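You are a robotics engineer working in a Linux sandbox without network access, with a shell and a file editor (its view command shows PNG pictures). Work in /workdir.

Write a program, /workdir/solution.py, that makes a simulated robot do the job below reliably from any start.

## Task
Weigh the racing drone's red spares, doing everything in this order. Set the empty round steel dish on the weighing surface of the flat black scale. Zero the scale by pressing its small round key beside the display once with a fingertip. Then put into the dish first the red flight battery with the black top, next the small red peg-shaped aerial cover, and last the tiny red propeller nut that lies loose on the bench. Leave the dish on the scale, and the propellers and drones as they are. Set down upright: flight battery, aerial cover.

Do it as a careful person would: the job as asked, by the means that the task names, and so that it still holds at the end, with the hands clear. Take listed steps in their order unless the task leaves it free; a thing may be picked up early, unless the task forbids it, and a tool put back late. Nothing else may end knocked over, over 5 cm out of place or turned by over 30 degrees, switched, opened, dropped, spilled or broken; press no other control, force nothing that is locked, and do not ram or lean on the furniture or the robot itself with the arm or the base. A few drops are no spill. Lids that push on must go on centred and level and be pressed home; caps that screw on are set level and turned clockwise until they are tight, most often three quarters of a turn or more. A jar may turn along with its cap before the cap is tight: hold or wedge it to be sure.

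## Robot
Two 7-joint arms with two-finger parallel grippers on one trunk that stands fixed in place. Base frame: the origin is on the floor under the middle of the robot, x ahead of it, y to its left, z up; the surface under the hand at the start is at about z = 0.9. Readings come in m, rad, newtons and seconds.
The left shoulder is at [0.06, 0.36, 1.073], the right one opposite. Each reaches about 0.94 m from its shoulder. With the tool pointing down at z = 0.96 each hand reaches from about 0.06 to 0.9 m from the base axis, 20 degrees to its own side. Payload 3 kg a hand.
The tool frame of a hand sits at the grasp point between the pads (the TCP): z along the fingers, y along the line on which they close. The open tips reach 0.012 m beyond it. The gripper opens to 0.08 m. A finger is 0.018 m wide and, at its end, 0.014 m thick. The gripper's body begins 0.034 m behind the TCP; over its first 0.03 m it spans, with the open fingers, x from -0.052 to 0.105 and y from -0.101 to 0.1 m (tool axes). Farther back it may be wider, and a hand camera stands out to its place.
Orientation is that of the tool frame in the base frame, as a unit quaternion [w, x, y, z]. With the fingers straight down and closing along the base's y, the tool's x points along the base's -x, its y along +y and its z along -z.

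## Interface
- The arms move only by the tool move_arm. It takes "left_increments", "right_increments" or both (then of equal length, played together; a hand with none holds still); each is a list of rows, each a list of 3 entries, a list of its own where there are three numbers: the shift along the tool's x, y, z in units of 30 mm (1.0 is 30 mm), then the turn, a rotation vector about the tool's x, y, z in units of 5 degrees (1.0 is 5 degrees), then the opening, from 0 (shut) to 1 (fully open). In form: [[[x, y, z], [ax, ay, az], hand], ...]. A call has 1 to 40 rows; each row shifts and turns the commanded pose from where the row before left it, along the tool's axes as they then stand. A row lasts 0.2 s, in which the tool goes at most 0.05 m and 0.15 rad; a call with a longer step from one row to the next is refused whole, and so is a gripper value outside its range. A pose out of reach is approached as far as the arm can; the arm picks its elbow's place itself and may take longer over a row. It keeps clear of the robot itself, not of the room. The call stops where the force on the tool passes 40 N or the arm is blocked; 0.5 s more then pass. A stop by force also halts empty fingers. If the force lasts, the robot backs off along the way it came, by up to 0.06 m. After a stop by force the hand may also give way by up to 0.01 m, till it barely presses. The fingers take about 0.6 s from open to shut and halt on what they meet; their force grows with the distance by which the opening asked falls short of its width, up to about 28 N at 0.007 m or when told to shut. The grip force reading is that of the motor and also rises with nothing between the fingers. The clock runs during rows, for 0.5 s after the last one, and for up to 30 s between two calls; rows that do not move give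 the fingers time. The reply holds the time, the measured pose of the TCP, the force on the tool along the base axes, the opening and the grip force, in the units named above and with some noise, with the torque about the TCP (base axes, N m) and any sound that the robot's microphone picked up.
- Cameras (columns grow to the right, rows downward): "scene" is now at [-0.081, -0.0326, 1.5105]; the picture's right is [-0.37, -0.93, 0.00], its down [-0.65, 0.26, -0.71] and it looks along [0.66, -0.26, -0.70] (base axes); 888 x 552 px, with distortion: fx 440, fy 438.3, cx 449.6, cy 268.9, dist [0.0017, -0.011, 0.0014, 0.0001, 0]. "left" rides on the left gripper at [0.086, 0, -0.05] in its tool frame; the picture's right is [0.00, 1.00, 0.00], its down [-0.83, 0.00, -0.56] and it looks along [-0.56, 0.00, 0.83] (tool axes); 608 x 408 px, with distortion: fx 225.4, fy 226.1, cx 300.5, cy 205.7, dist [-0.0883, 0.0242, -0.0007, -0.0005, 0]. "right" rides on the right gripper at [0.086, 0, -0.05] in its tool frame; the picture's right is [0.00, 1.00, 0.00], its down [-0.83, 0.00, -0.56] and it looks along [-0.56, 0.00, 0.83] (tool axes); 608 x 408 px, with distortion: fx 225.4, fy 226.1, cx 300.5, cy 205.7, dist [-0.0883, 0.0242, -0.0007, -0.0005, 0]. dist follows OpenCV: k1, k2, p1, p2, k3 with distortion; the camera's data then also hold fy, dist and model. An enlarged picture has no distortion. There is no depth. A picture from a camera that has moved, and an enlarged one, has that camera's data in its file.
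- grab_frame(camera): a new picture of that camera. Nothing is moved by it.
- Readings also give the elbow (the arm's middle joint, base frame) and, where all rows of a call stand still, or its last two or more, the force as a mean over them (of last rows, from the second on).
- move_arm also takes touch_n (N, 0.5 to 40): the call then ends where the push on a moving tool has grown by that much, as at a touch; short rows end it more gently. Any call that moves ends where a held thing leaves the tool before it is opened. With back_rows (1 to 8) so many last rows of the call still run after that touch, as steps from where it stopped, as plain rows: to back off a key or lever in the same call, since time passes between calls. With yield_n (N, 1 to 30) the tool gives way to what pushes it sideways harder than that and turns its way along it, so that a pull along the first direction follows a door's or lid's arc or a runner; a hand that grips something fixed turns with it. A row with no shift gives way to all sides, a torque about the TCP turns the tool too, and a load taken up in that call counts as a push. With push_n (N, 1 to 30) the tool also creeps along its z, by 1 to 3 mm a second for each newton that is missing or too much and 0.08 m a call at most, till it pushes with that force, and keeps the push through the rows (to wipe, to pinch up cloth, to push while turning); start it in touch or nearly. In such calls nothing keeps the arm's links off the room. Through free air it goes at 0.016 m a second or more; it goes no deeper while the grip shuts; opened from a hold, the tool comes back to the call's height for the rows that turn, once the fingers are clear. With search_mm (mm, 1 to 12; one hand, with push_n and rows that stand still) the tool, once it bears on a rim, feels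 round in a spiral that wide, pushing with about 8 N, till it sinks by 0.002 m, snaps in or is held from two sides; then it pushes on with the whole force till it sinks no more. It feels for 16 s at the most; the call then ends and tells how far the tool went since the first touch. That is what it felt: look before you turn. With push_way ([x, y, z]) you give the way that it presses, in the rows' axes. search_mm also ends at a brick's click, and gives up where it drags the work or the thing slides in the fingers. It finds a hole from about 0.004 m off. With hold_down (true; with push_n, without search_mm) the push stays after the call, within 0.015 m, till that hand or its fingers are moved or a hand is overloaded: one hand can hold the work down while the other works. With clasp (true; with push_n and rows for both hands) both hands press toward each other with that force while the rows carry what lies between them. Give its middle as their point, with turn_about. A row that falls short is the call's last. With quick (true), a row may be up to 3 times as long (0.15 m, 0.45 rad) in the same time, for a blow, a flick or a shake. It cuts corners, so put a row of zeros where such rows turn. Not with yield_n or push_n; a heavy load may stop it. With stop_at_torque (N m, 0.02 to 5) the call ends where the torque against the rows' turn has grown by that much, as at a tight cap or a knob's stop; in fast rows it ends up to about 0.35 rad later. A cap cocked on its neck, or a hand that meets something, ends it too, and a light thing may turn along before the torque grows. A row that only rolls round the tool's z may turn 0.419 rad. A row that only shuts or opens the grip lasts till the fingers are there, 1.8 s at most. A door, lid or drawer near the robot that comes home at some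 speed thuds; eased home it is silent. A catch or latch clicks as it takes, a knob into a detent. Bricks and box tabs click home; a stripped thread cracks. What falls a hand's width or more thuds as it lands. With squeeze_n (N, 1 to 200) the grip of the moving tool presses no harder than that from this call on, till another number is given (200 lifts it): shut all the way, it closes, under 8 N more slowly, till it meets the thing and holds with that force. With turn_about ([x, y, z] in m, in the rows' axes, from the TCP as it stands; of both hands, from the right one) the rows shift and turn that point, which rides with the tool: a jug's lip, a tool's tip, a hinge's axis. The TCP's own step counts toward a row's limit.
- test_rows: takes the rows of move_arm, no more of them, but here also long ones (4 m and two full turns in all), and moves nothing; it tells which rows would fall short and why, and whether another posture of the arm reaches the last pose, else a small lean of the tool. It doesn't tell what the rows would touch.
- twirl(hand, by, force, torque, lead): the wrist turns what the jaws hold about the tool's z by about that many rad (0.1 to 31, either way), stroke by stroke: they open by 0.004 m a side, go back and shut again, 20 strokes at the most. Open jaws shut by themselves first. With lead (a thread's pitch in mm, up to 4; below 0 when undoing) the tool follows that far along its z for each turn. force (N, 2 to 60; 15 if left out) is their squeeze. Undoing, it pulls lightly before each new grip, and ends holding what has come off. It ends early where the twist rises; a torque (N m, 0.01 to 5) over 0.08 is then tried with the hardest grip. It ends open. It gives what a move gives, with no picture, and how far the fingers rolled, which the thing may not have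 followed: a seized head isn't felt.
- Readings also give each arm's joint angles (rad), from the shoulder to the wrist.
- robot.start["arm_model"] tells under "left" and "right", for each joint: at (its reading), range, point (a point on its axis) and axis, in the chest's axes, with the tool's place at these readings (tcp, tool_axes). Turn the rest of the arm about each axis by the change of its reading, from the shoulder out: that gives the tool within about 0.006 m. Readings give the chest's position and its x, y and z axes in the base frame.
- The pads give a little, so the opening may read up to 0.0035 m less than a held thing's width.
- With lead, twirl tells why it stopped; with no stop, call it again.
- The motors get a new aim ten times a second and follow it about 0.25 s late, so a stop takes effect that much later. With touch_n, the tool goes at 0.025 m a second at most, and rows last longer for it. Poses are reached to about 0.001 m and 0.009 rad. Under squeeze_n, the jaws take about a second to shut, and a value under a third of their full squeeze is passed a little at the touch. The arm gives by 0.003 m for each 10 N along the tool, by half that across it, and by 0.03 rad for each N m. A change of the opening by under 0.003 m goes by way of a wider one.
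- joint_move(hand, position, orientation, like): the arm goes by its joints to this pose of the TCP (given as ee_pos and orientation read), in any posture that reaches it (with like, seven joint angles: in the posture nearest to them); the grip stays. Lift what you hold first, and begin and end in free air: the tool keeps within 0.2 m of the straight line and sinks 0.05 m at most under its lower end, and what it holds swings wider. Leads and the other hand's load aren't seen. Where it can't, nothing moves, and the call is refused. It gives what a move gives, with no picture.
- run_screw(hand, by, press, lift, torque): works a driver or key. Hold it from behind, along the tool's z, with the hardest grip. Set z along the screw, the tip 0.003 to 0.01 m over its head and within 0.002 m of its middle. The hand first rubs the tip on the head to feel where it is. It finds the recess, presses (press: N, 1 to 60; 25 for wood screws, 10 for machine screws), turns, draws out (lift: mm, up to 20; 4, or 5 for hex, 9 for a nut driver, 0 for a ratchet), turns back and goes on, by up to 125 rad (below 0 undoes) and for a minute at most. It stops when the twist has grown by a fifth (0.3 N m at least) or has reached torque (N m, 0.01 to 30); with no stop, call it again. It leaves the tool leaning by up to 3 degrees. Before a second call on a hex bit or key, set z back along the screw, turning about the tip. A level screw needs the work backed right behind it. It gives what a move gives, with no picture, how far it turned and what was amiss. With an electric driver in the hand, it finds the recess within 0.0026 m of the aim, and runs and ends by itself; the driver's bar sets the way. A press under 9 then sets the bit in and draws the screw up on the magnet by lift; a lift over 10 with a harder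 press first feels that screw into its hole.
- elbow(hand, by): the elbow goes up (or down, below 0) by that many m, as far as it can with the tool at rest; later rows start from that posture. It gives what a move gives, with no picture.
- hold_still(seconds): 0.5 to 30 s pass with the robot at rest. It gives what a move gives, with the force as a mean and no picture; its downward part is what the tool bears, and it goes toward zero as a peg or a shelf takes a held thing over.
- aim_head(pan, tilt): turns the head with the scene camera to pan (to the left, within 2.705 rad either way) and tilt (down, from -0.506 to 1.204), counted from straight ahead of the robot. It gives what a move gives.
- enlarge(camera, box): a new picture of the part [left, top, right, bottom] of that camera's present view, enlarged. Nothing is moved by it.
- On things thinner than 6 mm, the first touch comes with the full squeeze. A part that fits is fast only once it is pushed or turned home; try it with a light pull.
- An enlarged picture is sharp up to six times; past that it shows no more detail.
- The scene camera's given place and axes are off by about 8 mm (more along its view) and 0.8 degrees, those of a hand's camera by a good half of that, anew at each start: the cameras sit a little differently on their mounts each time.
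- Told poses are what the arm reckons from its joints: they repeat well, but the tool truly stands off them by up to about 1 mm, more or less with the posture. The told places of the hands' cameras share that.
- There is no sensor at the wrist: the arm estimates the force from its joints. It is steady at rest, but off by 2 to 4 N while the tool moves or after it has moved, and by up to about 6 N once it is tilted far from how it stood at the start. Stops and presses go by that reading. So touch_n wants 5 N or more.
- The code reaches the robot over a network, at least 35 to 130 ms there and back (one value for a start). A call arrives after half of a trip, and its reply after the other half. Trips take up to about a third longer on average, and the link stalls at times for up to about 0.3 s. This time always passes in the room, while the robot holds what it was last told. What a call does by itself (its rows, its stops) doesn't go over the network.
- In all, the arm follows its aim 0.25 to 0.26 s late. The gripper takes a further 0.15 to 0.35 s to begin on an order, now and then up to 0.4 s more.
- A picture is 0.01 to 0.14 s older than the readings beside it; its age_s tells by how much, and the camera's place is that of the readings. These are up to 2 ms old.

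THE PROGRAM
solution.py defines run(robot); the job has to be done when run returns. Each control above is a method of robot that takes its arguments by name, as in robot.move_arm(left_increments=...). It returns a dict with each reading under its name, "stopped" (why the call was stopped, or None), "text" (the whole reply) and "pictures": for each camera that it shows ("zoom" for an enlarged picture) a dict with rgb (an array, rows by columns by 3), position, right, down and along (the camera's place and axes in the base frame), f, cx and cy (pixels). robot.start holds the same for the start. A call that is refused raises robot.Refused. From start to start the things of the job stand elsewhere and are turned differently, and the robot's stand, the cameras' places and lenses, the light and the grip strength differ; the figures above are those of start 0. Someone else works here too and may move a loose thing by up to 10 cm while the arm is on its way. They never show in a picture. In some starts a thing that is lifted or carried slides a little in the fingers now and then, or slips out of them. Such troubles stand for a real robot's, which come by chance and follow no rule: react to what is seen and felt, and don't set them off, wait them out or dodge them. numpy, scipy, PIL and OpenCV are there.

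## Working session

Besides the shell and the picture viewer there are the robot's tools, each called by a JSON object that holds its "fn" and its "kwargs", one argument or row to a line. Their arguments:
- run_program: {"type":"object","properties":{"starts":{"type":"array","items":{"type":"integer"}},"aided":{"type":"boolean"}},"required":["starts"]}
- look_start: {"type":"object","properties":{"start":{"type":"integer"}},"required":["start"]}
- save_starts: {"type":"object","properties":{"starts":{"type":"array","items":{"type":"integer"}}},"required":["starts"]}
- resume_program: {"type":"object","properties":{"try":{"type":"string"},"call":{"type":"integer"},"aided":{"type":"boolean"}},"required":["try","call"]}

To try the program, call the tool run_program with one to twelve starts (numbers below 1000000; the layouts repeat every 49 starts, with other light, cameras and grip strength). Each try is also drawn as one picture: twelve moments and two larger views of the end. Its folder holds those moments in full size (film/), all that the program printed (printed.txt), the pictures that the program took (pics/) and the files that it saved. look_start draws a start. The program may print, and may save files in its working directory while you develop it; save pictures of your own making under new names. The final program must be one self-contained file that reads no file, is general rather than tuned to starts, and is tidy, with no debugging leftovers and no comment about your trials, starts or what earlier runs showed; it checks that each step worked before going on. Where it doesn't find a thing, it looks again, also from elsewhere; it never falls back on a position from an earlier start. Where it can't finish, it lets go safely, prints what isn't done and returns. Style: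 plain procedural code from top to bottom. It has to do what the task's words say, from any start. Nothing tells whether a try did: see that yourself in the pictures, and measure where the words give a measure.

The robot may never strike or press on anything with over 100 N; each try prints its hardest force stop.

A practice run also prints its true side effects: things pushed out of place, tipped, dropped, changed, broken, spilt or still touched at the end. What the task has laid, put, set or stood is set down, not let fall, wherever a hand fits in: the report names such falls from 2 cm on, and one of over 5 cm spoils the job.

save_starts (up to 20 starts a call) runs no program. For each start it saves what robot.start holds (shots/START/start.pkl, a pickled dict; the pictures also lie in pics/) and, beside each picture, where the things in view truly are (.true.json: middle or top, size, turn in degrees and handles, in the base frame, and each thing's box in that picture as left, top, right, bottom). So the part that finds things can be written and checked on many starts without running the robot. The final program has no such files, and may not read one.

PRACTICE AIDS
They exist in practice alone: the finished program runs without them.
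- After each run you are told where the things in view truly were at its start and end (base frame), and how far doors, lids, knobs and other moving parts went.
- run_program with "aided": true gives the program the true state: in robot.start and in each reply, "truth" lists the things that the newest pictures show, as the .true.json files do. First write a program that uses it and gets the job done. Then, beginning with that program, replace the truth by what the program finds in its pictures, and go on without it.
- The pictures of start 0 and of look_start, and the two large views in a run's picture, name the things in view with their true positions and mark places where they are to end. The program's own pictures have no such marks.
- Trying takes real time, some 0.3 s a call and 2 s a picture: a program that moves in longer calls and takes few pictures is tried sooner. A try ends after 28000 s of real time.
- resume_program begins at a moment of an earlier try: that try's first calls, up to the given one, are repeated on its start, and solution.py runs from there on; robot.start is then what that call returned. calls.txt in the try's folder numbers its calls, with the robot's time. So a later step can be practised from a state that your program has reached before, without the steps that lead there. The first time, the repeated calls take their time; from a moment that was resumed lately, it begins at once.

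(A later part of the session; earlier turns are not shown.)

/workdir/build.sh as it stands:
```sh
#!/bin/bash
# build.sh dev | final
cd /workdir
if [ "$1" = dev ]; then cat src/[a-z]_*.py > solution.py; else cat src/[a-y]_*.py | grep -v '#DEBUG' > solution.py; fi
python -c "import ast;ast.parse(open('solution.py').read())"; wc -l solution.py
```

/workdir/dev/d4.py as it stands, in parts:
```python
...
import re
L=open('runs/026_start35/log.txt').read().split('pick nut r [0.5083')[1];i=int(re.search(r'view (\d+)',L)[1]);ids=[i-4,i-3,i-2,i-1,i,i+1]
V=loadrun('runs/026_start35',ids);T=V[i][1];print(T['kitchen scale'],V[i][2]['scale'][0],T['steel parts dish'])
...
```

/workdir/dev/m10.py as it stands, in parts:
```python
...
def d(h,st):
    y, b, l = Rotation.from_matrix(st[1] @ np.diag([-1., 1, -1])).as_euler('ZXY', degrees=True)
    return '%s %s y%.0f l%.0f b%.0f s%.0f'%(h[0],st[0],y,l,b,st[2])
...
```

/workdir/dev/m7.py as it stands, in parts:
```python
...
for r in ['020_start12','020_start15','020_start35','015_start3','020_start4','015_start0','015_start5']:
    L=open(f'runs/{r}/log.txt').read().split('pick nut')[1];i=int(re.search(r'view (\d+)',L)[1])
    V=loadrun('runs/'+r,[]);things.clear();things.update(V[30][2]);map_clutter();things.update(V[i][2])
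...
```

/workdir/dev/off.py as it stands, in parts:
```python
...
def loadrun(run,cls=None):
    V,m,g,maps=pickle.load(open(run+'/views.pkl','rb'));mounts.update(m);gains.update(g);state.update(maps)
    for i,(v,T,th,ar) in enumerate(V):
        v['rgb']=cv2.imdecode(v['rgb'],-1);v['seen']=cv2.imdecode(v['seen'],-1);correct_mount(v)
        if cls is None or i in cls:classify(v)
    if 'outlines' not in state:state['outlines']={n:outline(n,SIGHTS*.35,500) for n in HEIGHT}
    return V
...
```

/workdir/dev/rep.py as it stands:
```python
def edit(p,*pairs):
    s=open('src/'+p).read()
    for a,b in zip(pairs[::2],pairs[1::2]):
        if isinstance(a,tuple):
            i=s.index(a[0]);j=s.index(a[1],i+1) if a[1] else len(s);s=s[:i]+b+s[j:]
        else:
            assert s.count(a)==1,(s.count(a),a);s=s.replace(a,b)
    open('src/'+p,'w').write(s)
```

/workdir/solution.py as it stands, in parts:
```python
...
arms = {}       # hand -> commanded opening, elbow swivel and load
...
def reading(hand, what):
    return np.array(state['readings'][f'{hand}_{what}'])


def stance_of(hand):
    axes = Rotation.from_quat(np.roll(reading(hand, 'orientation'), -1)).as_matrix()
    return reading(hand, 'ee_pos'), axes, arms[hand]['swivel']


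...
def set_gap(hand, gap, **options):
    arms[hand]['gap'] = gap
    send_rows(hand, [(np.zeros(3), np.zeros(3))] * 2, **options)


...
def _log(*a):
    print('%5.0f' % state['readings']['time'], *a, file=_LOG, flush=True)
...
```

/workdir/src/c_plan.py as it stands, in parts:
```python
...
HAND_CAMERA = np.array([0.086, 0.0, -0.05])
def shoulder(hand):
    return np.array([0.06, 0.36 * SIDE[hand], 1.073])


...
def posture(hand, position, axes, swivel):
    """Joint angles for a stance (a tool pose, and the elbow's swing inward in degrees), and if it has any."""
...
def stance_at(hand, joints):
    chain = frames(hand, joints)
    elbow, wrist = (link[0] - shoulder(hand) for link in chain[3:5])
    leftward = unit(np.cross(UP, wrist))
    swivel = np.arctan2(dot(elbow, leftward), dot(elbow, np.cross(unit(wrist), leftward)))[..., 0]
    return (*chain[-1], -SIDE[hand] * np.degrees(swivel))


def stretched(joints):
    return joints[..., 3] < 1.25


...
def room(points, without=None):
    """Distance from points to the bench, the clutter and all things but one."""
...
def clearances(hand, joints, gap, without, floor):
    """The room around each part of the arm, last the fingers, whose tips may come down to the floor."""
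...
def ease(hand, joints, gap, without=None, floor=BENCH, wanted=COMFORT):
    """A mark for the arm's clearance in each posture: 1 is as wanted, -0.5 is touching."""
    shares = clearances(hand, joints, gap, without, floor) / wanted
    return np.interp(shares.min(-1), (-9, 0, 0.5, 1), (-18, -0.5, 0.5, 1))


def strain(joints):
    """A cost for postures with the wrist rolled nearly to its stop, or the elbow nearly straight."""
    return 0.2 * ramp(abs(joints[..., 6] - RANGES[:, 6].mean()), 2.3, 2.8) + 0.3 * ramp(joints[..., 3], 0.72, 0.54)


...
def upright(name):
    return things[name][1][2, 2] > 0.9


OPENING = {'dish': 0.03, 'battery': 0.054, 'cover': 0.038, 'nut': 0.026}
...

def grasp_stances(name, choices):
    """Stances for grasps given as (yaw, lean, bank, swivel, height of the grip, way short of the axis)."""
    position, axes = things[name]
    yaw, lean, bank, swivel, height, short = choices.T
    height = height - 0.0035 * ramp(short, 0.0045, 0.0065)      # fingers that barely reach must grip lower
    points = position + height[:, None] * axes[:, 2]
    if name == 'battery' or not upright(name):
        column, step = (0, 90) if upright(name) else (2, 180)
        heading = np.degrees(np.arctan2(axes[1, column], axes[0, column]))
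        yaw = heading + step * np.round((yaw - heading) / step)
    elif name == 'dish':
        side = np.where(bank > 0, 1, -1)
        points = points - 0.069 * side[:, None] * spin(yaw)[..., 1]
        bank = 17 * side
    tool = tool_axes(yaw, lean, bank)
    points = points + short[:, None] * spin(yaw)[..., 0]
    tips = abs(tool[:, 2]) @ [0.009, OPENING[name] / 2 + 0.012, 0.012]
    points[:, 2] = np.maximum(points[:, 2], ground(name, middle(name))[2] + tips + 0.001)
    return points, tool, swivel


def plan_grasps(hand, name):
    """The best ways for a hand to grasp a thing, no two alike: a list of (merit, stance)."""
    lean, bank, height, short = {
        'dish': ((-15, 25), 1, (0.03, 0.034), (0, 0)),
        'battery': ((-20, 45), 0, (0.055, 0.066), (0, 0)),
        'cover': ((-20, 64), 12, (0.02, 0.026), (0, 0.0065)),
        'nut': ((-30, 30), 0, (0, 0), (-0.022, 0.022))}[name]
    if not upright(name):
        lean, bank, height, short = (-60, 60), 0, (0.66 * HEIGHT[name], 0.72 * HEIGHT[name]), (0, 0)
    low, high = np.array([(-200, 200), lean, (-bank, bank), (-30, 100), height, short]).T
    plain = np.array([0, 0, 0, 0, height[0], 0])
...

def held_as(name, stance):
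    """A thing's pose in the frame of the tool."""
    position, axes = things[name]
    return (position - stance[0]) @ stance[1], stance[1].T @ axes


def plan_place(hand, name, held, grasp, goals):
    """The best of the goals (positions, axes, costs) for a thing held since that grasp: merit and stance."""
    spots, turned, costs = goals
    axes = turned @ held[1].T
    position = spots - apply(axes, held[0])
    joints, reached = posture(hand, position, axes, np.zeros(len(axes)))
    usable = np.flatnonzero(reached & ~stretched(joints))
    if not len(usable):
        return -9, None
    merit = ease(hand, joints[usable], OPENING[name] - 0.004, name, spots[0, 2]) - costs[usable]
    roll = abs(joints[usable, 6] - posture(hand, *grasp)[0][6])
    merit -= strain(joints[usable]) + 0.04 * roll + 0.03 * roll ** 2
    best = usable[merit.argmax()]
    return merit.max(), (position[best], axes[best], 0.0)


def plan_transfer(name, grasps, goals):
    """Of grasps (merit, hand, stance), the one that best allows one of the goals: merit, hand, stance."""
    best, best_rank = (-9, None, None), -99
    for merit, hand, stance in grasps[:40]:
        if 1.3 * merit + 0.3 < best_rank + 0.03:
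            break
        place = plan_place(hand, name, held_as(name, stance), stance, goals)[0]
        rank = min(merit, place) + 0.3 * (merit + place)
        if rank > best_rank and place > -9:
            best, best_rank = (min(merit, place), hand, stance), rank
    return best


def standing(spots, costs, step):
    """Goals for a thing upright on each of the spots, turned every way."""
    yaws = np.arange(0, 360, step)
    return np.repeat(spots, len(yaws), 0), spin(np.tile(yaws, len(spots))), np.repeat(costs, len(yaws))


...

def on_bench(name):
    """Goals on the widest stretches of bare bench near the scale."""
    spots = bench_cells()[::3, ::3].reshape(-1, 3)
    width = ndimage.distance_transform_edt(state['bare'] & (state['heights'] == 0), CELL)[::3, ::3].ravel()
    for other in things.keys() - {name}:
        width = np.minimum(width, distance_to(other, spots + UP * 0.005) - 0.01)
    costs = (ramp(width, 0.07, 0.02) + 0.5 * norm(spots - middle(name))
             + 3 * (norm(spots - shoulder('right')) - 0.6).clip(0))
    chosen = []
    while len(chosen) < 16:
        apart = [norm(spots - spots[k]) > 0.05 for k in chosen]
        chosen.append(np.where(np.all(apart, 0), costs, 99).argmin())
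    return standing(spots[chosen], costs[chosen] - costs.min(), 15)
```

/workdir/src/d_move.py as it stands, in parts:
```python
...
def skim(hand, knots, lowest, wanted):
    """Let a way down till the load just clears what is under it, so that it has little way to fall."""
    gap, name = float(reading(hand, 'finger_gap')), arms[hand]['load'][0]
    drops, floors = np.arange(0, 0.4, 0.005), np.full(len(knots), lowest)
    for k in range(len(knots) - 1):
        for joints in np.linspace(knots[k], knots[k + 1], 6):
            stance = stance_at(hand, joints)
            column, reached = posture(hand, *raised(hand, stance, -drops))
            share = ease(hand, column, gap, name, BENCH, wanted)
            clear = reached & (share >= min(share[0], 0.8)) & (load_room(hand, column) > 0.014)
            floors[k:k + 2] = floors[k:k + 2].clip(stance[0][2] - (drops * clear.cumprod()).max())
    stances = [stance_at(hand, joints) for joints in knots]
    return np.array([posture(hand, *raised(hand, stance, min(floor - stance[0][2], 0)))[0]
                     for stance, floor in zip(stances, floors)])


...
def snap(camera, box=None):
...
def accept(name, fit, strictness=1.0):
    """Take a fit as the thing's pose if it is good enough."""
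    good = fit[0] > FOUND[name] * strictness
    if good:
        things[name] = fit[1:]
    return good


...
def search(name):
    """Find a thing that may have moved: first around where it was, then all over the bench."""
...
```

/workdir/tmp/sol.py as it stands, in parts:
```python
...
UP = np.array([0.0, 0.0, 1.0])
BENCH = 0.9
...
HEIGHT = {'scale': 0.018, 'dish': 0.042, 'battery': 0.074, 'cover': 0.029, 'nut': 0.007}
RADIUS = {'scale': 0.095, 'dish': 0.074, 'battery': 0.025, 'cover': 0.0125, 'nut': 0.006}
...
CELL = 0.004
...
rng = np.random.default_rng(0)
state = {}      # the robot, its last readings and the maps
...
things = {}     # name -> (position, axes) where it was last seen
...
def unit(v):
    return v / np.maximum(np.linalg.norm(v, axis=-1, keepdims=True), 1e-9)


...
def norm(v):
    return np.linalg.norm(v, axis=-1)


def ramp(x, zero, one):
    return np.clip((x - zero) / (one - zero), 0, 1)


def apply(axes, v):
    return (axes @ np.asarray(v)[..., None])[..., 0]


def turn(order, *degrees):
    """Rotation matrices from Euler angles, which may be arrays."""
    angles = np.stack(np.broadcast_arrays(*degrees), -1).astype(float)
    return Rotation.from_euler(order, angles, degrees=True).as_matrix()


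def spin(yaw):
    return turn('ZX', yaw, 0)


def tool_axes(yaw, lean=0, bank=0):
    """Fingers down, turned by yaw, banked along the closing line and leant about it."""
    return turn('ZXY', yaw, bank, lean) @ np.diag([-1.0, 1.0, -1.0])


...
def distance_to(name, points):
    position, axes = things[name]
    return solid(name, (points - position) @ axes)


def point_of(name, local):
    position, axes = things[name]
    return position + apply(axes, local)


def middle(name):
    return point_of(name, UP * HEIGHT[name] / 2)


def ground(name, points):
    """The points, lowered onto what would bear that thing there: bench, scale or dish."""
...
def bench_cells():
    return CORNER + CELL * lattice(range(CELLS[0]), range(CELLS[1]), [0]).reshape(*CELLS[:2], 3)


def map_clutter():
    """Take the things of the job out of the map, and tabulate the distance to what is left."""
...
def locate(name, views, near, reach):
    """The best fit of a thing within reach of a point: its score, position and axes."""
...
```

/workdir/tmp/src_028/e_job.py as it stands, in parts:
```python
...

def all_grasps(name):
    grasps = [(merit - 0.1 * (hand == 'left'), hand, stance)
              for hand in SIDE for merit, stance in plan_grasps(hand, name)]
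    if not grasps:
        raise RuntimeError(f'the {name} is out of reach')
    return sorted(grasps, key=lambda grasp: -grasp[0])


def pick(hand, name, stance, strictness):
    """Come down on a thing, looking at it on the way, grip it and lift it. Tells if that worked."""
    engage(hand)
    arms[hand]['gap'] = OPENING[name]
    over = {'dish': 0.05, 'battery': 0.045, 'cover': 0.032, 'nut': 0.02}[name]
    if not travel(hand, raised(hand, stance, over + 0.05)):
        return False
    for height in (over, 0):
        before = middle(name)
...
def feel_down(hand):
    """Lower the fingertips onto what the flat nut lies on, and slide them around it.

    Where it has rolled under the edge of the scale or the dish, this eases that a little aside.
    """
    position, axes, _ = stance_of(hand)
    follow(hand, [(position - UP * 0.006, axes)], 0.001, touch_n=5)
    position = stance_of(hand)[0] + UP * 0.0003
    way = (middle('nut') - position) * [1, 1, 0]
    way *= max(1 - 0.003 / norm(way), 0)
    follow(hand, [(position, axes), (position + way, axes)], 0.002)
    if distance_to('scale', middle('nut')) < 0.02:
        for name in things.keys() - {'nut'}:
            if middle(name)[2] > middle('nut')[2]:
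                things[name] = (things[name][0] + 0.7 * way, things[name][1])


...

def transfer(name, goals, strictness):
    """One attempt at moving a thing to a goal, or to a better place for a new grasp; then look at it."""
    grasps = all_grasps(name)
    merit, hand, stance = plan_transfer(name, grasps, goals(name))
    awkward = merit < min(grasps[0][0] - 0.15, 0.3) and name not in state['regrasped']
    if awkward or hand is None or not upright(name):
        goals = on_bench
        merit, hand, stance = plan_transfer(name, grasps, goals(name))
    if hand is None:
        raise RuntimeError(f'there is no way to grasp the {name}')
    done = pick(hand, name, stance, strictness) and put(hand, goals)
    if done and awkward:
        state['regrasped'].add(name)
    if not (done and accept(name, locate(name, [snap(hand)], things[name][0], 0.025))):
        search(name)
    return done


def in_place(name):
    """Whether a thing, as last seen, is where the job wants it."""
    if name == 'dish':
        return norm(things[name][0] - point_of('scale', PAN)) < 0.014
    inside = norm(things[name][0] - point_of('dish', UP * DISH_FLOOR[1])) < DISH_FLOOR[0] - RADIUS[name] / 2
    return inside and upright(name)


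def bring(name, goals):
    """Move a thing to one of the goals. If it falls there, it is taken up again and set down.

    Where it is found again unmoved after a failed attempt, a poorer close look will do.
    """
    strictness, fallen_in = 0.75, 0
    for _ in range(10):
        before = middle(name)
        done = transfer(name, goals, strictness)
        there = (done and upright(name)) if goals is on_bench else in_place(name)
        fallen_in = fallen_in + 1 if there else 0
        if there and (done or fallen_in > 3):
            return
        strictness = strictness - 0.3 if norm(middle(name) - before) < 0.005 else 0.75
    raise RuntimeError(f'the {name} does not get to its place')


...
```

```bash
cd /workdir && cat > tmp/e.py <<'E'
import sys;sys.path.insert(0,'dev')
from rep import edit
edit('d_move.py',"clear = reached & (share","clear = (reached >= reached[0]) & (share")
edit('c_plan.py',
("def grasp_stances","def held_as"),
'''def grasp_stances(name, choices, square):
    """Stances for grasps given as (yaw, lean, bank, swivel, height of the grip, way short of the axis)."""
    position, axes = things[name]
    yaw, lean, bank, swivel, height, short = choices.T
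    height = height - 0.0035 * ramp(short, 0.0045, 0.0065)      # fingers that barely reach must grip lower
    points = position + height[:, None] * axes[:, 2]
    if name == 'battery' or (square and not upright(name)):
        column, step = (0, 90) if upright(name) else (2, 180)
        heading = np.degrees(np.arctan2(axes[1, column], axes[0, column]))
        yaw = heading + step * np.round((yaw - heading) / step)
    elif name == 'dish':
        side = np.where(bank > 0, 1, -1)
        points = points - 0.069 * side[:, None] * spin(yaw)[..., 1]
        bank = 17 * side
    tool = tool_axes(yaw, lean, bank)
    points = points + short[:, None] * spin(yaw)[..., 0]
    tips = abs(tool[:, 2]) @ [0.009, OPENING[name] / 2 + 0.012, 0.012]
    points[:, 2] = np.maximum(points[:, 2], ground(name, middle(name))[2] + tips + 0.001)
    return points, tool, swivel


def plan_grasps(hand, name, square):
    """The best ways for a hand to grasp a thing, no two alike: a list of (merit, stance).

    A lying thing that is to be stood up has to be gripped square to its axis.
    """
    lean, bank, height, short = {
        'dish': ((-15, 25), 1, (0.03, 0.034), (0, 0)),
        'battery': ((-20, 45), 0, (0.055, 0.066), (0, 0)),
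        'cover': ((-20, 64), 12, (0.02, 0.026), (0, 0.0065)),
        'nut': ((-35, 35), 0, (0, 0), (-0.022, 0.022))}[name]
    if not upright(name):
        lean, bank, height, short = (-60, 60), 0, (0.66 * HEIGHT[name], 0.72 * HEIGHT[name]), (0, 0)
    low, high = np.array([(-200, 200), lean, (-bank, bank), (-30, 100), height, short]).T
    plain = np.array([0, 0, 0, 0, height[0], 0])
    choices = rng.uniform(low, high, (12000, 6))
    choices[:600] = np.where(rng.random((600, 6)) < [0, 0.4, 0.9 * (name != 'dish'), 1, 0.5, 1], plain, choices[:600])
    for shrink in (0.06, 0.05, 0.04, 0.03, 0.02, 0.015, 0.01, 0):
        position, axes, swivel = grasp_stances(name, choices, square)
        joints, reached = posture(hand, position, axes, swivel)
        usable = np.flatnonzero(reached & (stretched(joints) | (swivel == 0)))[:2500]
        choices, position, axes, joints = choices[usable], position[usable], axes[usable], joints[usable]
        if not len(usable):
            return []
        eye = position + apply(axes, HAND_CAMERA) + UP * 0.05
        sight = room(np.linspace(eye, middle(name) + UP * 0.015, 14, axis=1), name).min(1)
        merit = (ease(hand, joints, OPENING[name], name, ground(name, middle(name))[2])
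                 - abs(choices - plain) @ [0, 0.004 * (upright(name) or not square), 0.01, 0.001, 12, 50]
                 - 0.2 * ramp(sight, 0.012, 0) - 0.1 * stretched(joints) - strain(joints)
                 - 0.5 * (name == 'nut') * ramp(abs(choices[:, 1]), 6, 20)
                 - 0.1 * (name == 'battery') * abs(axes[..., 1] @ things[name][1][:, 1]))
        order = np.argsort(-merit)
        kinds = np.c_[np.arctan2(axes[:, 1, 1], axes[:, 0, 1]) // 0.5, np.round(choices[:, 1] / 10)]
        best = order[np.sort(np.unique(kinds[order], axis=0, return_index=True)[1])][:50]
        grasps = [(merit[k], (position[k], axes[k], choices[k, 3])) for k in best]
        parents = np.repeat(choices[np.r_[order[:15], best[:15]]], 30, 0)
        noise = rng.normal(size=parents.shape) * (high - low) * shrink * [0.5, 1, 4, 1, 4, 4]
        noise[parents[:, 3] == 0, 3] = 0
        choices = np.r_[choices[best], np.clip(parents + noise, low, high)]
    return grasps


''',
'''    return standing(spots[chosen], costs[chosen] - costs.min(), 15)
''','''    return standing(spots[chosen], costs[chosen] - costs.min(), 15)


def laid_on_bench(name):
    """Goals on bare bench for a thing on the side that it lay on."""
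    spots, turned, costs = on_bench(name)
    axes, height = state['lay']
    return spots + UP * height - turned @ axes[:, 2] * HEIGHT[name] / 2, turned @ axes, costs
''')
edit('e_job.py',
("def all_grasps","def pick"),
'''def all_grasps(name, square=True):
    grasps = [(merit - 0.1 * (hand == 'left'), hand, stance)
              for hand in SIDE for merit, stance in plan_grasps(hand, name, square)]
    if not grasps:
        raise RuntimeError(f'the {name} is out of reach')
    return sorted(grasps, key=lambda grasp: -grasp[0])


''',
"    way *= max(1 - 0.003 / norm(way), 0)\n","    way *= norm(way) > 0.003\n",
("def transfer","def in_place"),
'''def transfer(name, goals, strictness):
    """One attempt at moving a thing to a goal, or to a better place for a new grasp; then look at it.

    A fallen thing is first stood up on the bench; without the room for that, it is first laid down in the open.
    """
    grasps = all_grasps(name)
    merit, hand, stance = plan_transfer(name, grasps, goals(name))
    awkward = merit < min(grasps[0][0] - 0.15, 0.3) and name not in state['regrasped']
    if awkward or merit < -1 or not upright(name):
        goals = on_bench
        merit, hand, stance = plan_transfer(name, grasps, goals(name))
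    if merit < 0.2 and not upright(name):
        state['lay'] = things[name][1], middle(name)[2] - ground(name, middle(name))[2]
        fetch = plan_transfer(name, all_grasps(name, square=False), laid_on_bench(name))
        if fetch[0] > merit + 0.3:
            goals, (merit, hand, stance) = laid_on_bench, fetch
    if hand is None or clearances(hand, posture(hand, *stance)[0], OPENING[name], name, BENCH)[:7].min() < -0.008:
        raise RuntimeError(f'there is no room to grasp the {name}')
    done = pick(hand, name, stance, strictness) and put(hand, goals)
    if done and awkward:
        state['regrasped'].add(name)
    if not (done and accept(name, locate(name, [snap(hand)], things[name][0], 0.025))):
        search(name)
    return done


''',
"    for _ in range(10):\n        before = middle","    for _ in range(16):\n        before = middle",
'''    position, axes = things[name]
    things[name] = (ground(name, position), spin''','''    axes = things[name][1]
    things[name] = (ground(name, middle(name)), spin''')
E
python tmp/e.py
cat > dev/m11.py <<'E'
# offline: recovery plans for fallen things at many places
from m10 import *
r,n=sys.argv[1:3]
V=loadrun('runs/'+r,[]);things.update(next(v[2] for v in V if len(v[2])==5));map_clutter()
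L=open(f'runs/{r}/log.txt').read().split('pick battery')[1]
if n!='battery':L=L.split('pick '+n)[1]
things.update(V[int(re.search(r'view (\d+)',L)[1])][2]);state['regrasped']=set()
class Stop(Exception):pass
def pick(h,n,st,k):
    state['p']=(h,st);return True
def put(h,goals):
    h,st=state['p'];m,s2=plan_place(h,n,held_as(n,st),st,goals(n))
    print(goals.__name__,d(h,st)[23:],h[0],np.round(1000*clearances(h,posture(h,*st)[0],OPENING[n],n,ground(n,middle(n))[2])[3:]).astype(int),'-> %.2f'%m,d(h,s2));raise Stop
sol.pick=pick;sol.put=put
R=np.random.default_rng(1);c=things['dish'][0]
cases=[(np.array([.358,.242,.9]),58)] if n=='cover' else []
for k in range(200):cases.append((c+np.r_[R.uniform(-.07,.3),R.uniform(-.17,.2),0] if k%4 else c+np.r_[R.uniform(-.045,.045,2),0],R.uniform(0,360)))
k=0
for p,yaw in cases:
    tip,hh={'cover':(100,.01),'battery':(90,.019),'nut':(0,.0035)}[n];A=turn('ZYZ',yaw,tip,0);p=ground(n,p);things[n]=(p+UP*hh-A[:,2]*HEIGHT[n]/2,A)
    if room(np.array([point_of(n,UP*HEIGHT[n]*f) for f in (.2,.5,.8)]),n).min()<min(hh*.7,.008)*(1 if n!='nut' else .3) or (n=='battery' and abs(p[2]-.918)<.002):continue
    print(p-c*[1,1,0],'%3.0f'%yaw,end=' ')
    try:transfer(n,in_dish,1)
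    except Stop:pass
    except RuntimeError as e:print(e)
    k+=1
    if k>=int(sys.argv[3]):break
E
time python dev/m11.py 028_start17 cover 24
```

```text
[-0.018  0.177  0.9  ]  58 laid_on_bench -108 l42 b0 s0 l [56 35 10  6  6] -> 0.97 l [ 0.384 -0.154  0.916] y162 l42 b0 s0
[0.001 0.041 0.932]  52 laid_on_bench -95 l-6 b0 s0 l [101  75  50   1   0] -> 1.00 l [ 0.384 -0.149  0.914] y-110 l-6 b0 s0
[ 0.281 -0.055  0.9  ] 152 laid_on_bench 178 l0 b0 s0 r [115 139  95  26   6] -> 0.99 r [ 0.592 -0.174  0.913] y178 l0 b0 s0
[ 0.236 -0.019  0.9  ] 198 laid_on_bench -11 l16 b0 s0 r [123 132  92  36   6] -> 0.99 r [ 0.482 -0.152  0.915] y-26 l16 b0 s0
[-0.06   0.109  0.9  ] 194 laid_on_bench 93 l7 b0 s0 r [103  32  24  14   6] -> 0.99 r [ 0.376 -0.15   0.914] y48 l7 b0 s0
[-0.015  0.026  0.932] 109 laid_on_bench 124 l15 b0 s0 r [162 102  44  10   4] -> 1.00 r [ 0.38  -0.147  0.915] y109 l15 b0 s0
[ 0.098 -0.12   0.9  ] 145 laid_on_bench ] y74 l-22 b0 s0 r [103  99  65  14   6] -> 0.99 r [ 0.472 -0.149  0.916] y74 l-22 b0 s0
[0.034 0.01  0.932] 353 laid_on_bench 13 l17 b0 s0 r [136  72  57   6   2] -> 1.00 r [ 0.384 -0.155  0.915] y-17 l17 b0 s0
[0.042 0.02  0.932] 195 laid_on_bench 28 l17 b0 s0 r [128  54  43   5   2] -> 1.00 r [ 0.374 -0.152  0.915] y13 l17 b0 s0
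[ 0.032 -0.111  0.9  ] 349 laid_on_bench ] y108 l-16 b0 s0 r [152  94  51  14   6] -> 1.00 r [ 0.384 -0.154  0.915] y93 l-16 b0 s0
[ 0.121 -0.127  0.9  ] 224 laid_on_bench ] y86 l0 b0 s0 r [109 101  64  29   6] -> 0.99 r [ 0.484 -0.154  0.913] y71 l0 b0 s0
[-0.047  0.067  0.918] 307 laid_on_bench 125 l31 b0 s0 r [108  19  27   8   3] -> 1.00 r [ 0.382 -0.156  0.916] y110 l31 b0 s0
[ 0.149 -0.074  0.9  ] 302 laid_on_bench ] y36 l33 b0 s0 r [ 95 119  80  21   2] -> 0.99 r [ 0.49  -0.156  0.916] y36 l33 b0 s0
[0.119 0.019 0.918] 271 laid_on_bench 165 l0 b0 s0 r [117  77  31  14   6] -> 1.00 r [ 0.487 -0.156  0.913] y150 l0 b0 s0
[-0.032  0.029  0.932] 246 laid_on_bench 144 l12 b0 s0 r [188 120  41   4   2] -> 1.00 r [ 0.377 -0.156  0.915] y129 l12 b0 s0
[ 0.221 -0.099  0.9  ] 289 laid_on_bench ] y140 l0 b0 s0 r [112 122  98  29   6] -> 0.99 r [ 0.489 -0.156  0.913] y140 l0 b0 s0
[ 0.001 -0.14   0.9  ] 308 laid_on_bench ] y122 l0 b0 s0 r [118  88  49  15   6] -> 1.00 r [ 0.382 -0.156  0.913] y107 l0 b0 s0
[0.249 0.154 0.9  ] 170 laid_on_bench 172 l-11 b0 s0 l [34 25 37 15  6] -> 1.00 l [ 0.485 -0.149  0.915] y142 l-11 b0 s0
[0.196 0.139 0.9  ] 101 laid_on_bench 142 l-13 b0 s-15 r [25 62 46 29  6] -> 0.99 r [ 0.599 -0.172  0.915] y97 l-13 b0 s0
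[ 0.287 -0.114  0.9  ] 174 laid_on_bench ] y-176 l0 b0 s0 r [120 130  88  16   6] -> 0.99 r [ 0.591 -0.175  0.913] y-176 l0 b0 s0
[ 0.036 -0.007  0.932] 212 laid_on_bench -15 l17 b0 s0 r [162 112  49  10   4] -> 1.00 r [ 0.471 -0.152  0.915] y-45 l17 b0 s0
[-0.061  0.079  0.9  ] 331 laid_on_bench 105 l24 b0 s0 r [88  8 17  5  2] -> 1.00 r [ 0.382 -0.156  0.916] y75 l24 b0 s0
[0.236 0.158 0.9  ] 238 laid_on_bench -73 l37 b0 s0 r [64 87 73 18  6] -> 0.93 r [ 0.427 -0.168  0.916] y-58 l37 b0 s0
[0.021 0.114 0.9  ]  76 laid_on_bench 63 l-7 b0 s0 r [93 37 22 12  6] -> 1.00 r [ 0.384 -0.148  0.914] y33 l-7 b0 s0
real	1m14.350s
user	1m14.193s
sys	0m0.588s
```

```bash
cd /workdir && grep -n "laid_on_bench" src/*.py && cat > tmp/t.py <<'E'
import sys;sys.path.insert(0,'dev')
from m10 import *
r='028_start17'
V=loadrun('runs/'+r,[]);things.update(next(v[2] for v in V if len(v[2])==5));map_clutter();things.update(V[46][2])
for n,tip,hh in (('cover',100,.01),('battery',90,.019)):
  keep=things[n]
  for p in ((.384,-.156),(.487,-.156),(.59,-.175)):
    for yaw in range(0,360,90):
        A=turn('ZYZ',yaw,tip,0);things[n]=(np.r_[p,.9+hh]-A[:,2]*HEIGHT[n]/2,A)
        G=all_grasps(n);m,h,st=plan_transfer(n,G,on_bench(n))
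        if h is None:print(n,p,yaw,'none',len(G));continue
        m2,s2=plan_place(h,n,held_as(n,st),st,on_bench(n))
        c=lambda s:np.round(1000*clearances(h,posture(h,*s)[0],OPENING[n],n,.9)[3:]).astype(int)
        print(n,p,yaw,'%.2f'%m,h[0],d(h,st).split(']')[1],c(st),'%.2f'%m2,d(h,s2).split(']')[1],c(s2))
  things[n]=keep
E
python tmp/t.py
```

```text
src/c_plan.py:296:def laid_on_bench(name):
src/e_job.py:128:        fetch = plan_transfer(name, all_grasps(name, square=False), laid_on_bench(name))
src/e_job.py:130:            goals, (merit, hand, stance) = laid_on_bench, fetch
cover (0.384, -0.156) 0 -3.38 l  y180 l-25 b0 s0 [143  98  80  14   6] -3.38  y-135 l75 b0 s0 [ 39  20 -23 -20   6]
cover (0.384, -0.156) 90 -3.81 l  y-90 l-21 b0 s0 [96 59 55 14  6] -3.81  y-135 l79 b0 s0 [ 26   8 -22 -24   7]
cover (0.384, -0.156) 180 -1.70 l  y-0 l-35 b0 s0 [76 91 65 -6  6] -1.70  y45 l65 b0 s0 [77 29 -6 -8  6]
cover (0.384, -0.156) 270 -3.15 r  y90 l-25 b0 s0 [100  54  29  14   6] -3.15  y120 l75 b-0 s0 [ 51 -20 -21 -18   8]
cover (0.487, -0.156) 0 -2.25 r  y180 l-39 b0 s0 [127  88  56 -12   6] -1.09  y150 l61 b0 s0 [71 17 10 -2  6]
cover (0.487, -0.156) 90 -4.39 l  y-90 l-17 b0 s0 [98 69 82 21  6] -4.39  y-135 l83 b0 s0 [ -2 -47 -12 -28   8]
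cover (0.487, -0.156) 180 -1.59 r  y-0 l-35 b0 s0 [22 69 58 -6  6] -1.59  y-30 l65 b0 s0 [94 52 31 -7  6]
cover (0.487, -0.156) 270 -3.31 r  y90 l-25 b0 s0 [120  58  21  14   6] -3.31  y75 l75 b0 s0 [  0  17   0 -19   7]
cover (0.59, -0.175) 0 -1.68 r  y180 l-35 b0 s0 [148  95  54  -5   6] -1.68  y120 l65 b0 s0 [28 17 17 -7  7]
cover (0.59, -0.175) 90 -3.26 l  y-90 l-25 b0 s0 [107  91  87  14   6] -3.26  y165 l75 b0 s0 [ -7  20   7 -20   6]
cover (0.59, -0.175) 180 -3.44 l  y-0 l-42 b0 s0 [ 29  74  39 -20   6] -0.25  y90 l58 b0 s0 [100  65  43   2   6]
cover (0.59, -0.175) 270 -4.60 r  y90 l-16 b0 s0 [96 69 33 16  6] -4.60  y90 l84 b-0 s0 [-18 -11 -14 -29   8]
battery (0.384, -0.156) 0 0.80 l  y180 l-25 b0 s0 [148  97  74  17   6] 0.84  y165 l65 b0 s0 [53 81 54 22 36]
battery (0.384, -0.156) 90 -0.44 l  y-90 l-5 b0 s0 [112 107 102  11   6] -0.44  y150 l85 b0 s0 [14 12  3  1 32]
battery (0.384, -0.156) 180 -0.31 l  y-0 l-15 b0 s0 [101 100  71   3   6] 0.76  y15 l75 b0 s0 [109  37  36  11  37]
battery (0.384, -0.156) 270 0.90 r  y90 l-21 b0 s0 [102  64  36  18   6] 0.91  y165 l69 b0 s0 [110  67  39  17  36]
battery (0.487, -0.156) 0 -0.55 l  y180 l-5 b0 s0 [143  98  38   7   6] -0.55  y-165 l85 b-0 s0 [21 15 14  1 39]
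battery (0.487, -0.156) 90 0.80 l  y-90 l-17 b0 s0 [102  93  80  21   6] 0.93  y165 l73 b0 s0 [34 41 42 13 37]
battery (0.487, -0.156) 180 0.88 r  y-0 l-26 b0 s0 [35 53 73 16  6] 0.88  y30 l64 b0 s0 [157  81  57  17  36]
battery (0.487, -0.156) 270 0.89 r  y90 l-21 b0 s0 [118  66  26  21   6] 0.89  y75 l69 b0 s0 [70 40 41 18 36]
battery (0.59, -0.175) 0 0.67 r  y-180 l-16 b0 s0 [126 112  83  15   6] 0.67  y75 l74 b0 s0 [42 50 34 13 26]
battery (0.59, -0.175) 90 0.80 l  y-90 l-23 b0 s0 [109  94  91  20   6] 0.95  y180 l67 b0 s0 [29 42 36 21 28]
battery (0.59, -0.175) 180 -0.42 r  y-0 l-5 b0 s0 [109  88  35   5   6] -0.42  y-45 l85 b0 s0 [55 18 14  1 24]
battery (0.59, -0.175) 270 0.72 r  y90 l-15 b0 s0 [98 72 35 11  6] 0.73  y75 l75 b0 s0 [39 46 32 11 25]
```

```bash
cd /workdir && cat > tmp/e.py <<'E'
import sys;sys.path.insert(0,'dev')
from rep import edit
edit('c_plan.py',
"def grasp_stances(name, choices, square):","def grasp_stances(name, choices):",
("    if name == 'battery' or (square and","    elif name == 'dish':\n        side"),
'''    if name == 'battery' or not upright(name):
        column, step = (0, 90) if upright(name) else (2, 180)
        skew = (yaw - np.degrees(np.arctan2(axes[1, column], axes[0, column])) + step / 2) % step - step / 2
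        yaw = yaw - skew * ((name == 'battery') | (abs(skew) < 30))
''',
("def plan_grasps","    lean, bank, height, short = {"),
'''def plan_grasps(hand, name):
    """The best ways for a hand to grasp a thing, no two alike: a list of (merit, stance)."""
''',
"grasp_stances(name, choices, square)","grasp_stances(name, choices)",
"0.004 * (upright(name) or not square)","0.004 if upright(name) else 0.001",
'''                 - 0.1 * (name == 'battery') * abs''','''                 - 0.3 * (not upright(name)) * (abs(axes[..., 1] @ things[name][1][:, 2]) > 0.1)
                 - 0.1 * (name == 'battery') * abs''',
("def plan_place","def standing"),
'''def plan_place(hand, name, held, grasp, goals):
    """The best of the goals (positions, axes, costs) for a thing held since that grasp: merit and stance.

    The line on which the fingers close keeps its slope.
    """
    level = abs(goals[1][:, 2] @ held[1][1] - grasp[1][2, 1]) < 0.2
    spots, turned, costs = (part[level] if level.any() else part for part in goals)
    axes = turned @ held[1].T
    position = spots - apply(axes, held[0])
    joints, reached = posture(hand, position, axes, np.zeros(len(axes)))
    usable = np.flatnonzero(reached & ~stretched(joints))
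    if not len(usable):
        return -9, None
    merit = ease(hand, joints[usable], OPENING[name] - 0.004, name, ground(name, spots[0])[2]) - costs[usable]
    roll = abs(joints[usable, 6] - posture(hand, *grasp)[0][6])
    merit -= strain(joints[usable]) + 0.04 * roll + 0.03 * roll ** 2
    best = usable[merit.argmax()]
    return merit.max(), (position[best], axes[best], 0.0)


def plan_transfer(name, grasps, goals):
    """Of grasps (merit, hand, stance), the one that best allows one of the goals: merit, hand, stance."""
    best, best_rank = (-9, None, None), -99
    for merit, hand, stance in grasps[:60]:
        if 1.3 * merit + 0.3 < best_rank + 0.03:
            break
        place = plan_place(hand, name, held_as(name, stance), stance, goals)[0]
        rank = min(merit, place) + 0.3 * (merit + place)
        if rank > best_rank and place > -9:
            best, best_rank = (min(merit, place), hand, stance), rank
    return best


''',
("def on_bench",None),
'''def open_spots(name):
    """The widest stretches of bare bench near a thing, and their costs."""
    spots = bench_cells()[::3, ::3].reshape(-1, 3)
    width = ndimage.distance_transform_edt(state['bare'] & (state['heights'] == 0), CELL)[::3, ::3].ravel()
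    for other in things.keys() - {name}:
        width = np.minimum(width, distance_to(other, spots + UP * 0.005) - 0.01)
    costs = (ramp(width, 0.07, 0.02) + 0.5 * norm(spots - middle(name))
             + 3 * (norm(spots - shoulder('right')) - 0.6).clip(0))
    chosen = []
    while len(chosen) < 16:
        apart = [norm(spots - spots[k]) > 0.05 for k in chosen]
        chosen.append(np.where(np.all(apart, 0), costs, 99).argmin())
    return spots[chosen], costs[chosen] - costs.min()


def on_bench(name):
    """Goals on the open bench. A lying thing is stood up there, or at a cost just laid there.

    The hand has no room to turn the cover all the way, but from a tilt it settles on its wide flange.
    """
    spots, turned, costs = standing(*open_spots(name), 15)
    if upright(name):
        return spots, turned, costs
    axes, goals = things[name][1], []
    lying = np.degrees(np.arccos(axes[2, 2]))
    for tilt, cost in ([(18, 0), (24, 0.1), (30, 0.3)] if name == 'cover' else [(0, 0)]) + [(lying, 1.0)]:
        tilted = Rotation.from_rotvec(unit(np.cross(axes[:, 2], UP)) * (lying - tilt), degrees=True).as_matrix() @ axes
        foot = tilted[:, 2] * [-1, -1, 0] * HEIGHT[name] / 2 + UP * RADIUS[name] * np.sin(np.radians(tilt))
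        goals.append((spots + turned @ foot, turned @ tilted, costs + cost))
    return [np.concatenate(part) for part in zip(*goals)]


''')
edit('e_job.py',
"def all_grasps(name, square=True):","def all_grasps(name):",
"plan_grasps(hand, name, square)","plan_grasps(hand, name)",
('    """One attempt at moving','    grasps = all_grasps(name)\n    merit'),
'''    """One attempt at moving a thing to a goal, or to a better place for a new grasp; then look at it."""
''',
("    if merit < 0.2 and not upright(name):","    if hand is None or clear"),"",
"    merit, hand, stance = plan_transfer(name, grasps, goals(name))\n    awkward = merit < min(grasps[0][0] - 0.15, 0.3) and name not in state['regrasped']\n    if awkward or merit < -1 or not upright(name):",
"    goals = goals if upright(name) else on_bench\n    merit, hand, stance = plan_transfer(name, grasps, goals(name))\n    awkward = merit < min(grasps[0][0] - 0.15, -1 if name in state['regrasped'] else 0.3)\n    if awkward and goals is not on_bench:")
E
python tmp/e.py && time python tmp/t.py
```

```text
cover (0.384, -0.156) 0 0.70 l  y-180 l-25 b0 s0 [143  98  80  14   6] 0.70  y165 l51 b0 s0 [47 79 55 13 10]
cover (0.384, -0.156) 90 0.70 l  y-90 l-21 b0 s0 [96 59 55 14  6] 0.70  y165 l49 b0 s0 [49 77 59 17 11]
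cover (0.384, -0.156) 180 -0.00 r  y180 l0 b0 s0 [109  89  67  21   6] -0.00  y180 l0 b0 s0 [111  91  65  20   6]
cover (0.384, -0.156) 270 0.79 r  y90 l-25 b0 s0 [100  54  30  14   6] 0.79  y135 l51 b0 s0 [109  51  37  15  10]
cover (0.487, -0.156) 0 -0.00 r  y-180 l0 b0 s0 [121  99  67  18   6] -0.00  y-180 l0 b0 s0 [119 101  70  19   6]
cover (0.487, -0.156) 90 0.70 l  y90 l45 b0 s0 [101  46  37  14   6] 0.70  y-15 l-25 b0 s0 [50 57 70 24 11]
cover (0.487, -0.156) 180 0.87 l  y0 l-25 b0 s0 [65 74 67 14  6] 0.88  y75 l51 b0 s0 [105  54  31  15  10]
cover (0.487, -0.156) 270 0.75 r  y90 l-26 b0 s0 [120  57  19  13   6] 0.81  y150 l50 b0 s0 [67 45 31 16 10]
cover (0.59, -0.175) 0 0.23 r  y180 l-15 b0 s0 [120 105  81  10   6] 0.23  y90 l55 b0 s0 [53 78 55 11 11]
cover (0.59, -0.175) 90 0.86 l  y-90 l-25 b0 s0 [107  91  87  14   6] 0.86  y180 l51 b0 s0 [31 53 49 15 10]
cover (0.59, -0.175) 180 -0.00 r  y-0 l0 b0 s0 [105  88  41  17   6] -0.00  y-0 l0 b0 s0 [103  86  45  22   6]
cover (0.59, -0.175) 270 0.41 r  y90 l-15 b0 s0 [96 70 34 16  6] 0.41  y90 l55 b0 s0 [54 78 55 11 11]
battery (0.384, -0.156) 0 0.77 l  y180 l-25 b0 s0 [147  97  75  17   6] 0.84  y165 l65 b0 s0 [53 81 53 22 36]
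battery (0.384, -0.156) 90 0.18 l  y-90 l-24 b0 s0 [99 83 49  6  6] 0.97  y165 l66 b0 s0 [52 78 52 21 36]
battery (0.384, -0.156) 180 -0.00 r  y-0 l0 b0 s0 [115  96  47  15   7] -0.00  y-0 l0 b0 s0 [123 103  52  15  13]
battery (0.384, -0.156) 270 0.87 r  y90 l-25 b0 s0 [100  56  28  17   6] 0.90  y165 l65 b0 s0 [117  81  47  22  36]
battery (0.487, -0.156) 0 -0.00 r  y180 l1 b0 s0 [124 103  69  14   7] -0.00  y180 l1 b0 s0 [131 109  75  14  13]
battery (0.487, -0.156) 90 0.78 l  y-90 l-15 b0 s0 [103  95  83  24   6] 0.78  y180 l75 b0 s0 [20 47 25 11 37]
battery (0.487, -0.156) 180 0.87 r  y-0 l-25 b0 s0 [38 53 74 17  6] 0.89  y30 l65 b0 s0 [156  79  56  17  36]
battery (0.487, -0.156) 270 0.72 r  y90 l-15 b0 s0 [116  74  38  23   6] 0.72  y75 l75 b0 s0 [48 34 27 11 37]
battery (0.59, -0.175) 0 0.56 r  y180 l-15 b0 s0 [124 110  85  17   6] 0.56  y75 l75 b-0 s0 [39 46 31 11 25]
battery (0.59, -0.175) 90 0.77 l  y-90 l-25 b0 s0 [108  92  89  18   6] 0.95  y180 l65 b0 s0 [31 43 38 23 28]
battery (0.59, -0.175) 180 -0.00 r  y180 l-3 b0 s0 [113  96  59  14   7] -0.00  y180 l-3 b0 s0 [117 101  65  19  13]
battery (0.59, -0.175) 270 0.70 r  y90 l-15 b0 s0 [98 72 35 11  6] 0.73  y75 l75 b-0 s0 [39 46 31 11 25]
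real	0m49.418s
user	0m49.164s
sys	0m0.424s
```

```bash
cd /workdir && cat > tmp/e.py <<'E'
import sys;sys.path.insert(0,'dev')
from rep import edit
edit('c_plan.py',
"A lying thing is stood up there, or at a cost just laid there.","A lying thing is stood up there, or else laid crosswise, which makes that easier.",
'''        goals.append((spots + turned @ foot, turned @ tilted, costs + cost))
''','''        lengthwise = (tilt == lying) * abs(turned[:, 0] @ tilted[:, 2])
        goals.append((spots + turned @ foot, turned @ tilted, costs + cost + 0.6 * lengthwise))
''')
E
python tmp/e.py
cat > dev/drop.py <<'E'

# ---- fault injection: let go of each named load once, somewhere on its way
_pass = pass_along; _R = np.random.default_rng()
def pass_along(hand, path, goal):
    n = arms[hand]['load'] and arms[hand]['load'][0]
    if n in _DROP and not (n == 'cover' and goal[0][2] < .965):
        _DROP.remove(n); k = int(len(path) * _R.uniform(.3, 1))
        _pass(hand, path[:k + 1], stance_at(hand, path[k])); _log('INJECT', n, stance_of(hand)[0])
        set_gap(hand, float(reading(hand, 'finger_gap')) + .007); set_gap(hand, 0.0); return
    _pass(hand, path, goal)
E
./build.sh dev; (echo "_DROP = ['cover', 'nut']"; cat dev/drop.py) >> solution.py; time python dev/m11.py 028_start17 cover 6
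```

```text
1414 solution.py
[-0.018  0.177  0.9  ]  58 on_bench 96 l-1 b0 s0 r [45 23  4 -3  6] -> -0.10 r [ 0.38  -0.147  0.913] y126 l-1 b0 s0
[0.001 0.041 0.932]  52 on_bench -95 l-6 b0 s0 l [101  76  50   1   0] -> -0.15 l [ 0.477 -0.147  0.914] y-65 l-6 b0 s0
[ 0.281 -0.055  0.9  ] 152 on_bench -28 l-25 b0 s0 r [59 95 86 14  6] -> 0.83 r [ 0.6   -0.178  0.924] y-28 l51 b0 s0
[ 0.236 -0.019  0.9  ] 198 on_bench -12 l26 b0 s0 r [153 111  78  33   6] -> -0.11 r [ 0.488 -0.157  0.916] y63 l26 b0 s0
[-0.06   0.109  0.9  ] 194 on_bench 93 l7 b0 s0 r [104  32  25  14   6] -> -0.09 r [ 0.38  -0.147  0.914] y-12 l7 b0 s0
[-0.015  0.026  0.932] 109 on_bench -71 l-21 b0 s0 l [97 63 35  4  2] -> 0.68 l [ 0.497 -0.165  0.925] y-161 l49 b-0 s0
real	0m11.287s
user	0m11.018s
sys	0m0.452s
```

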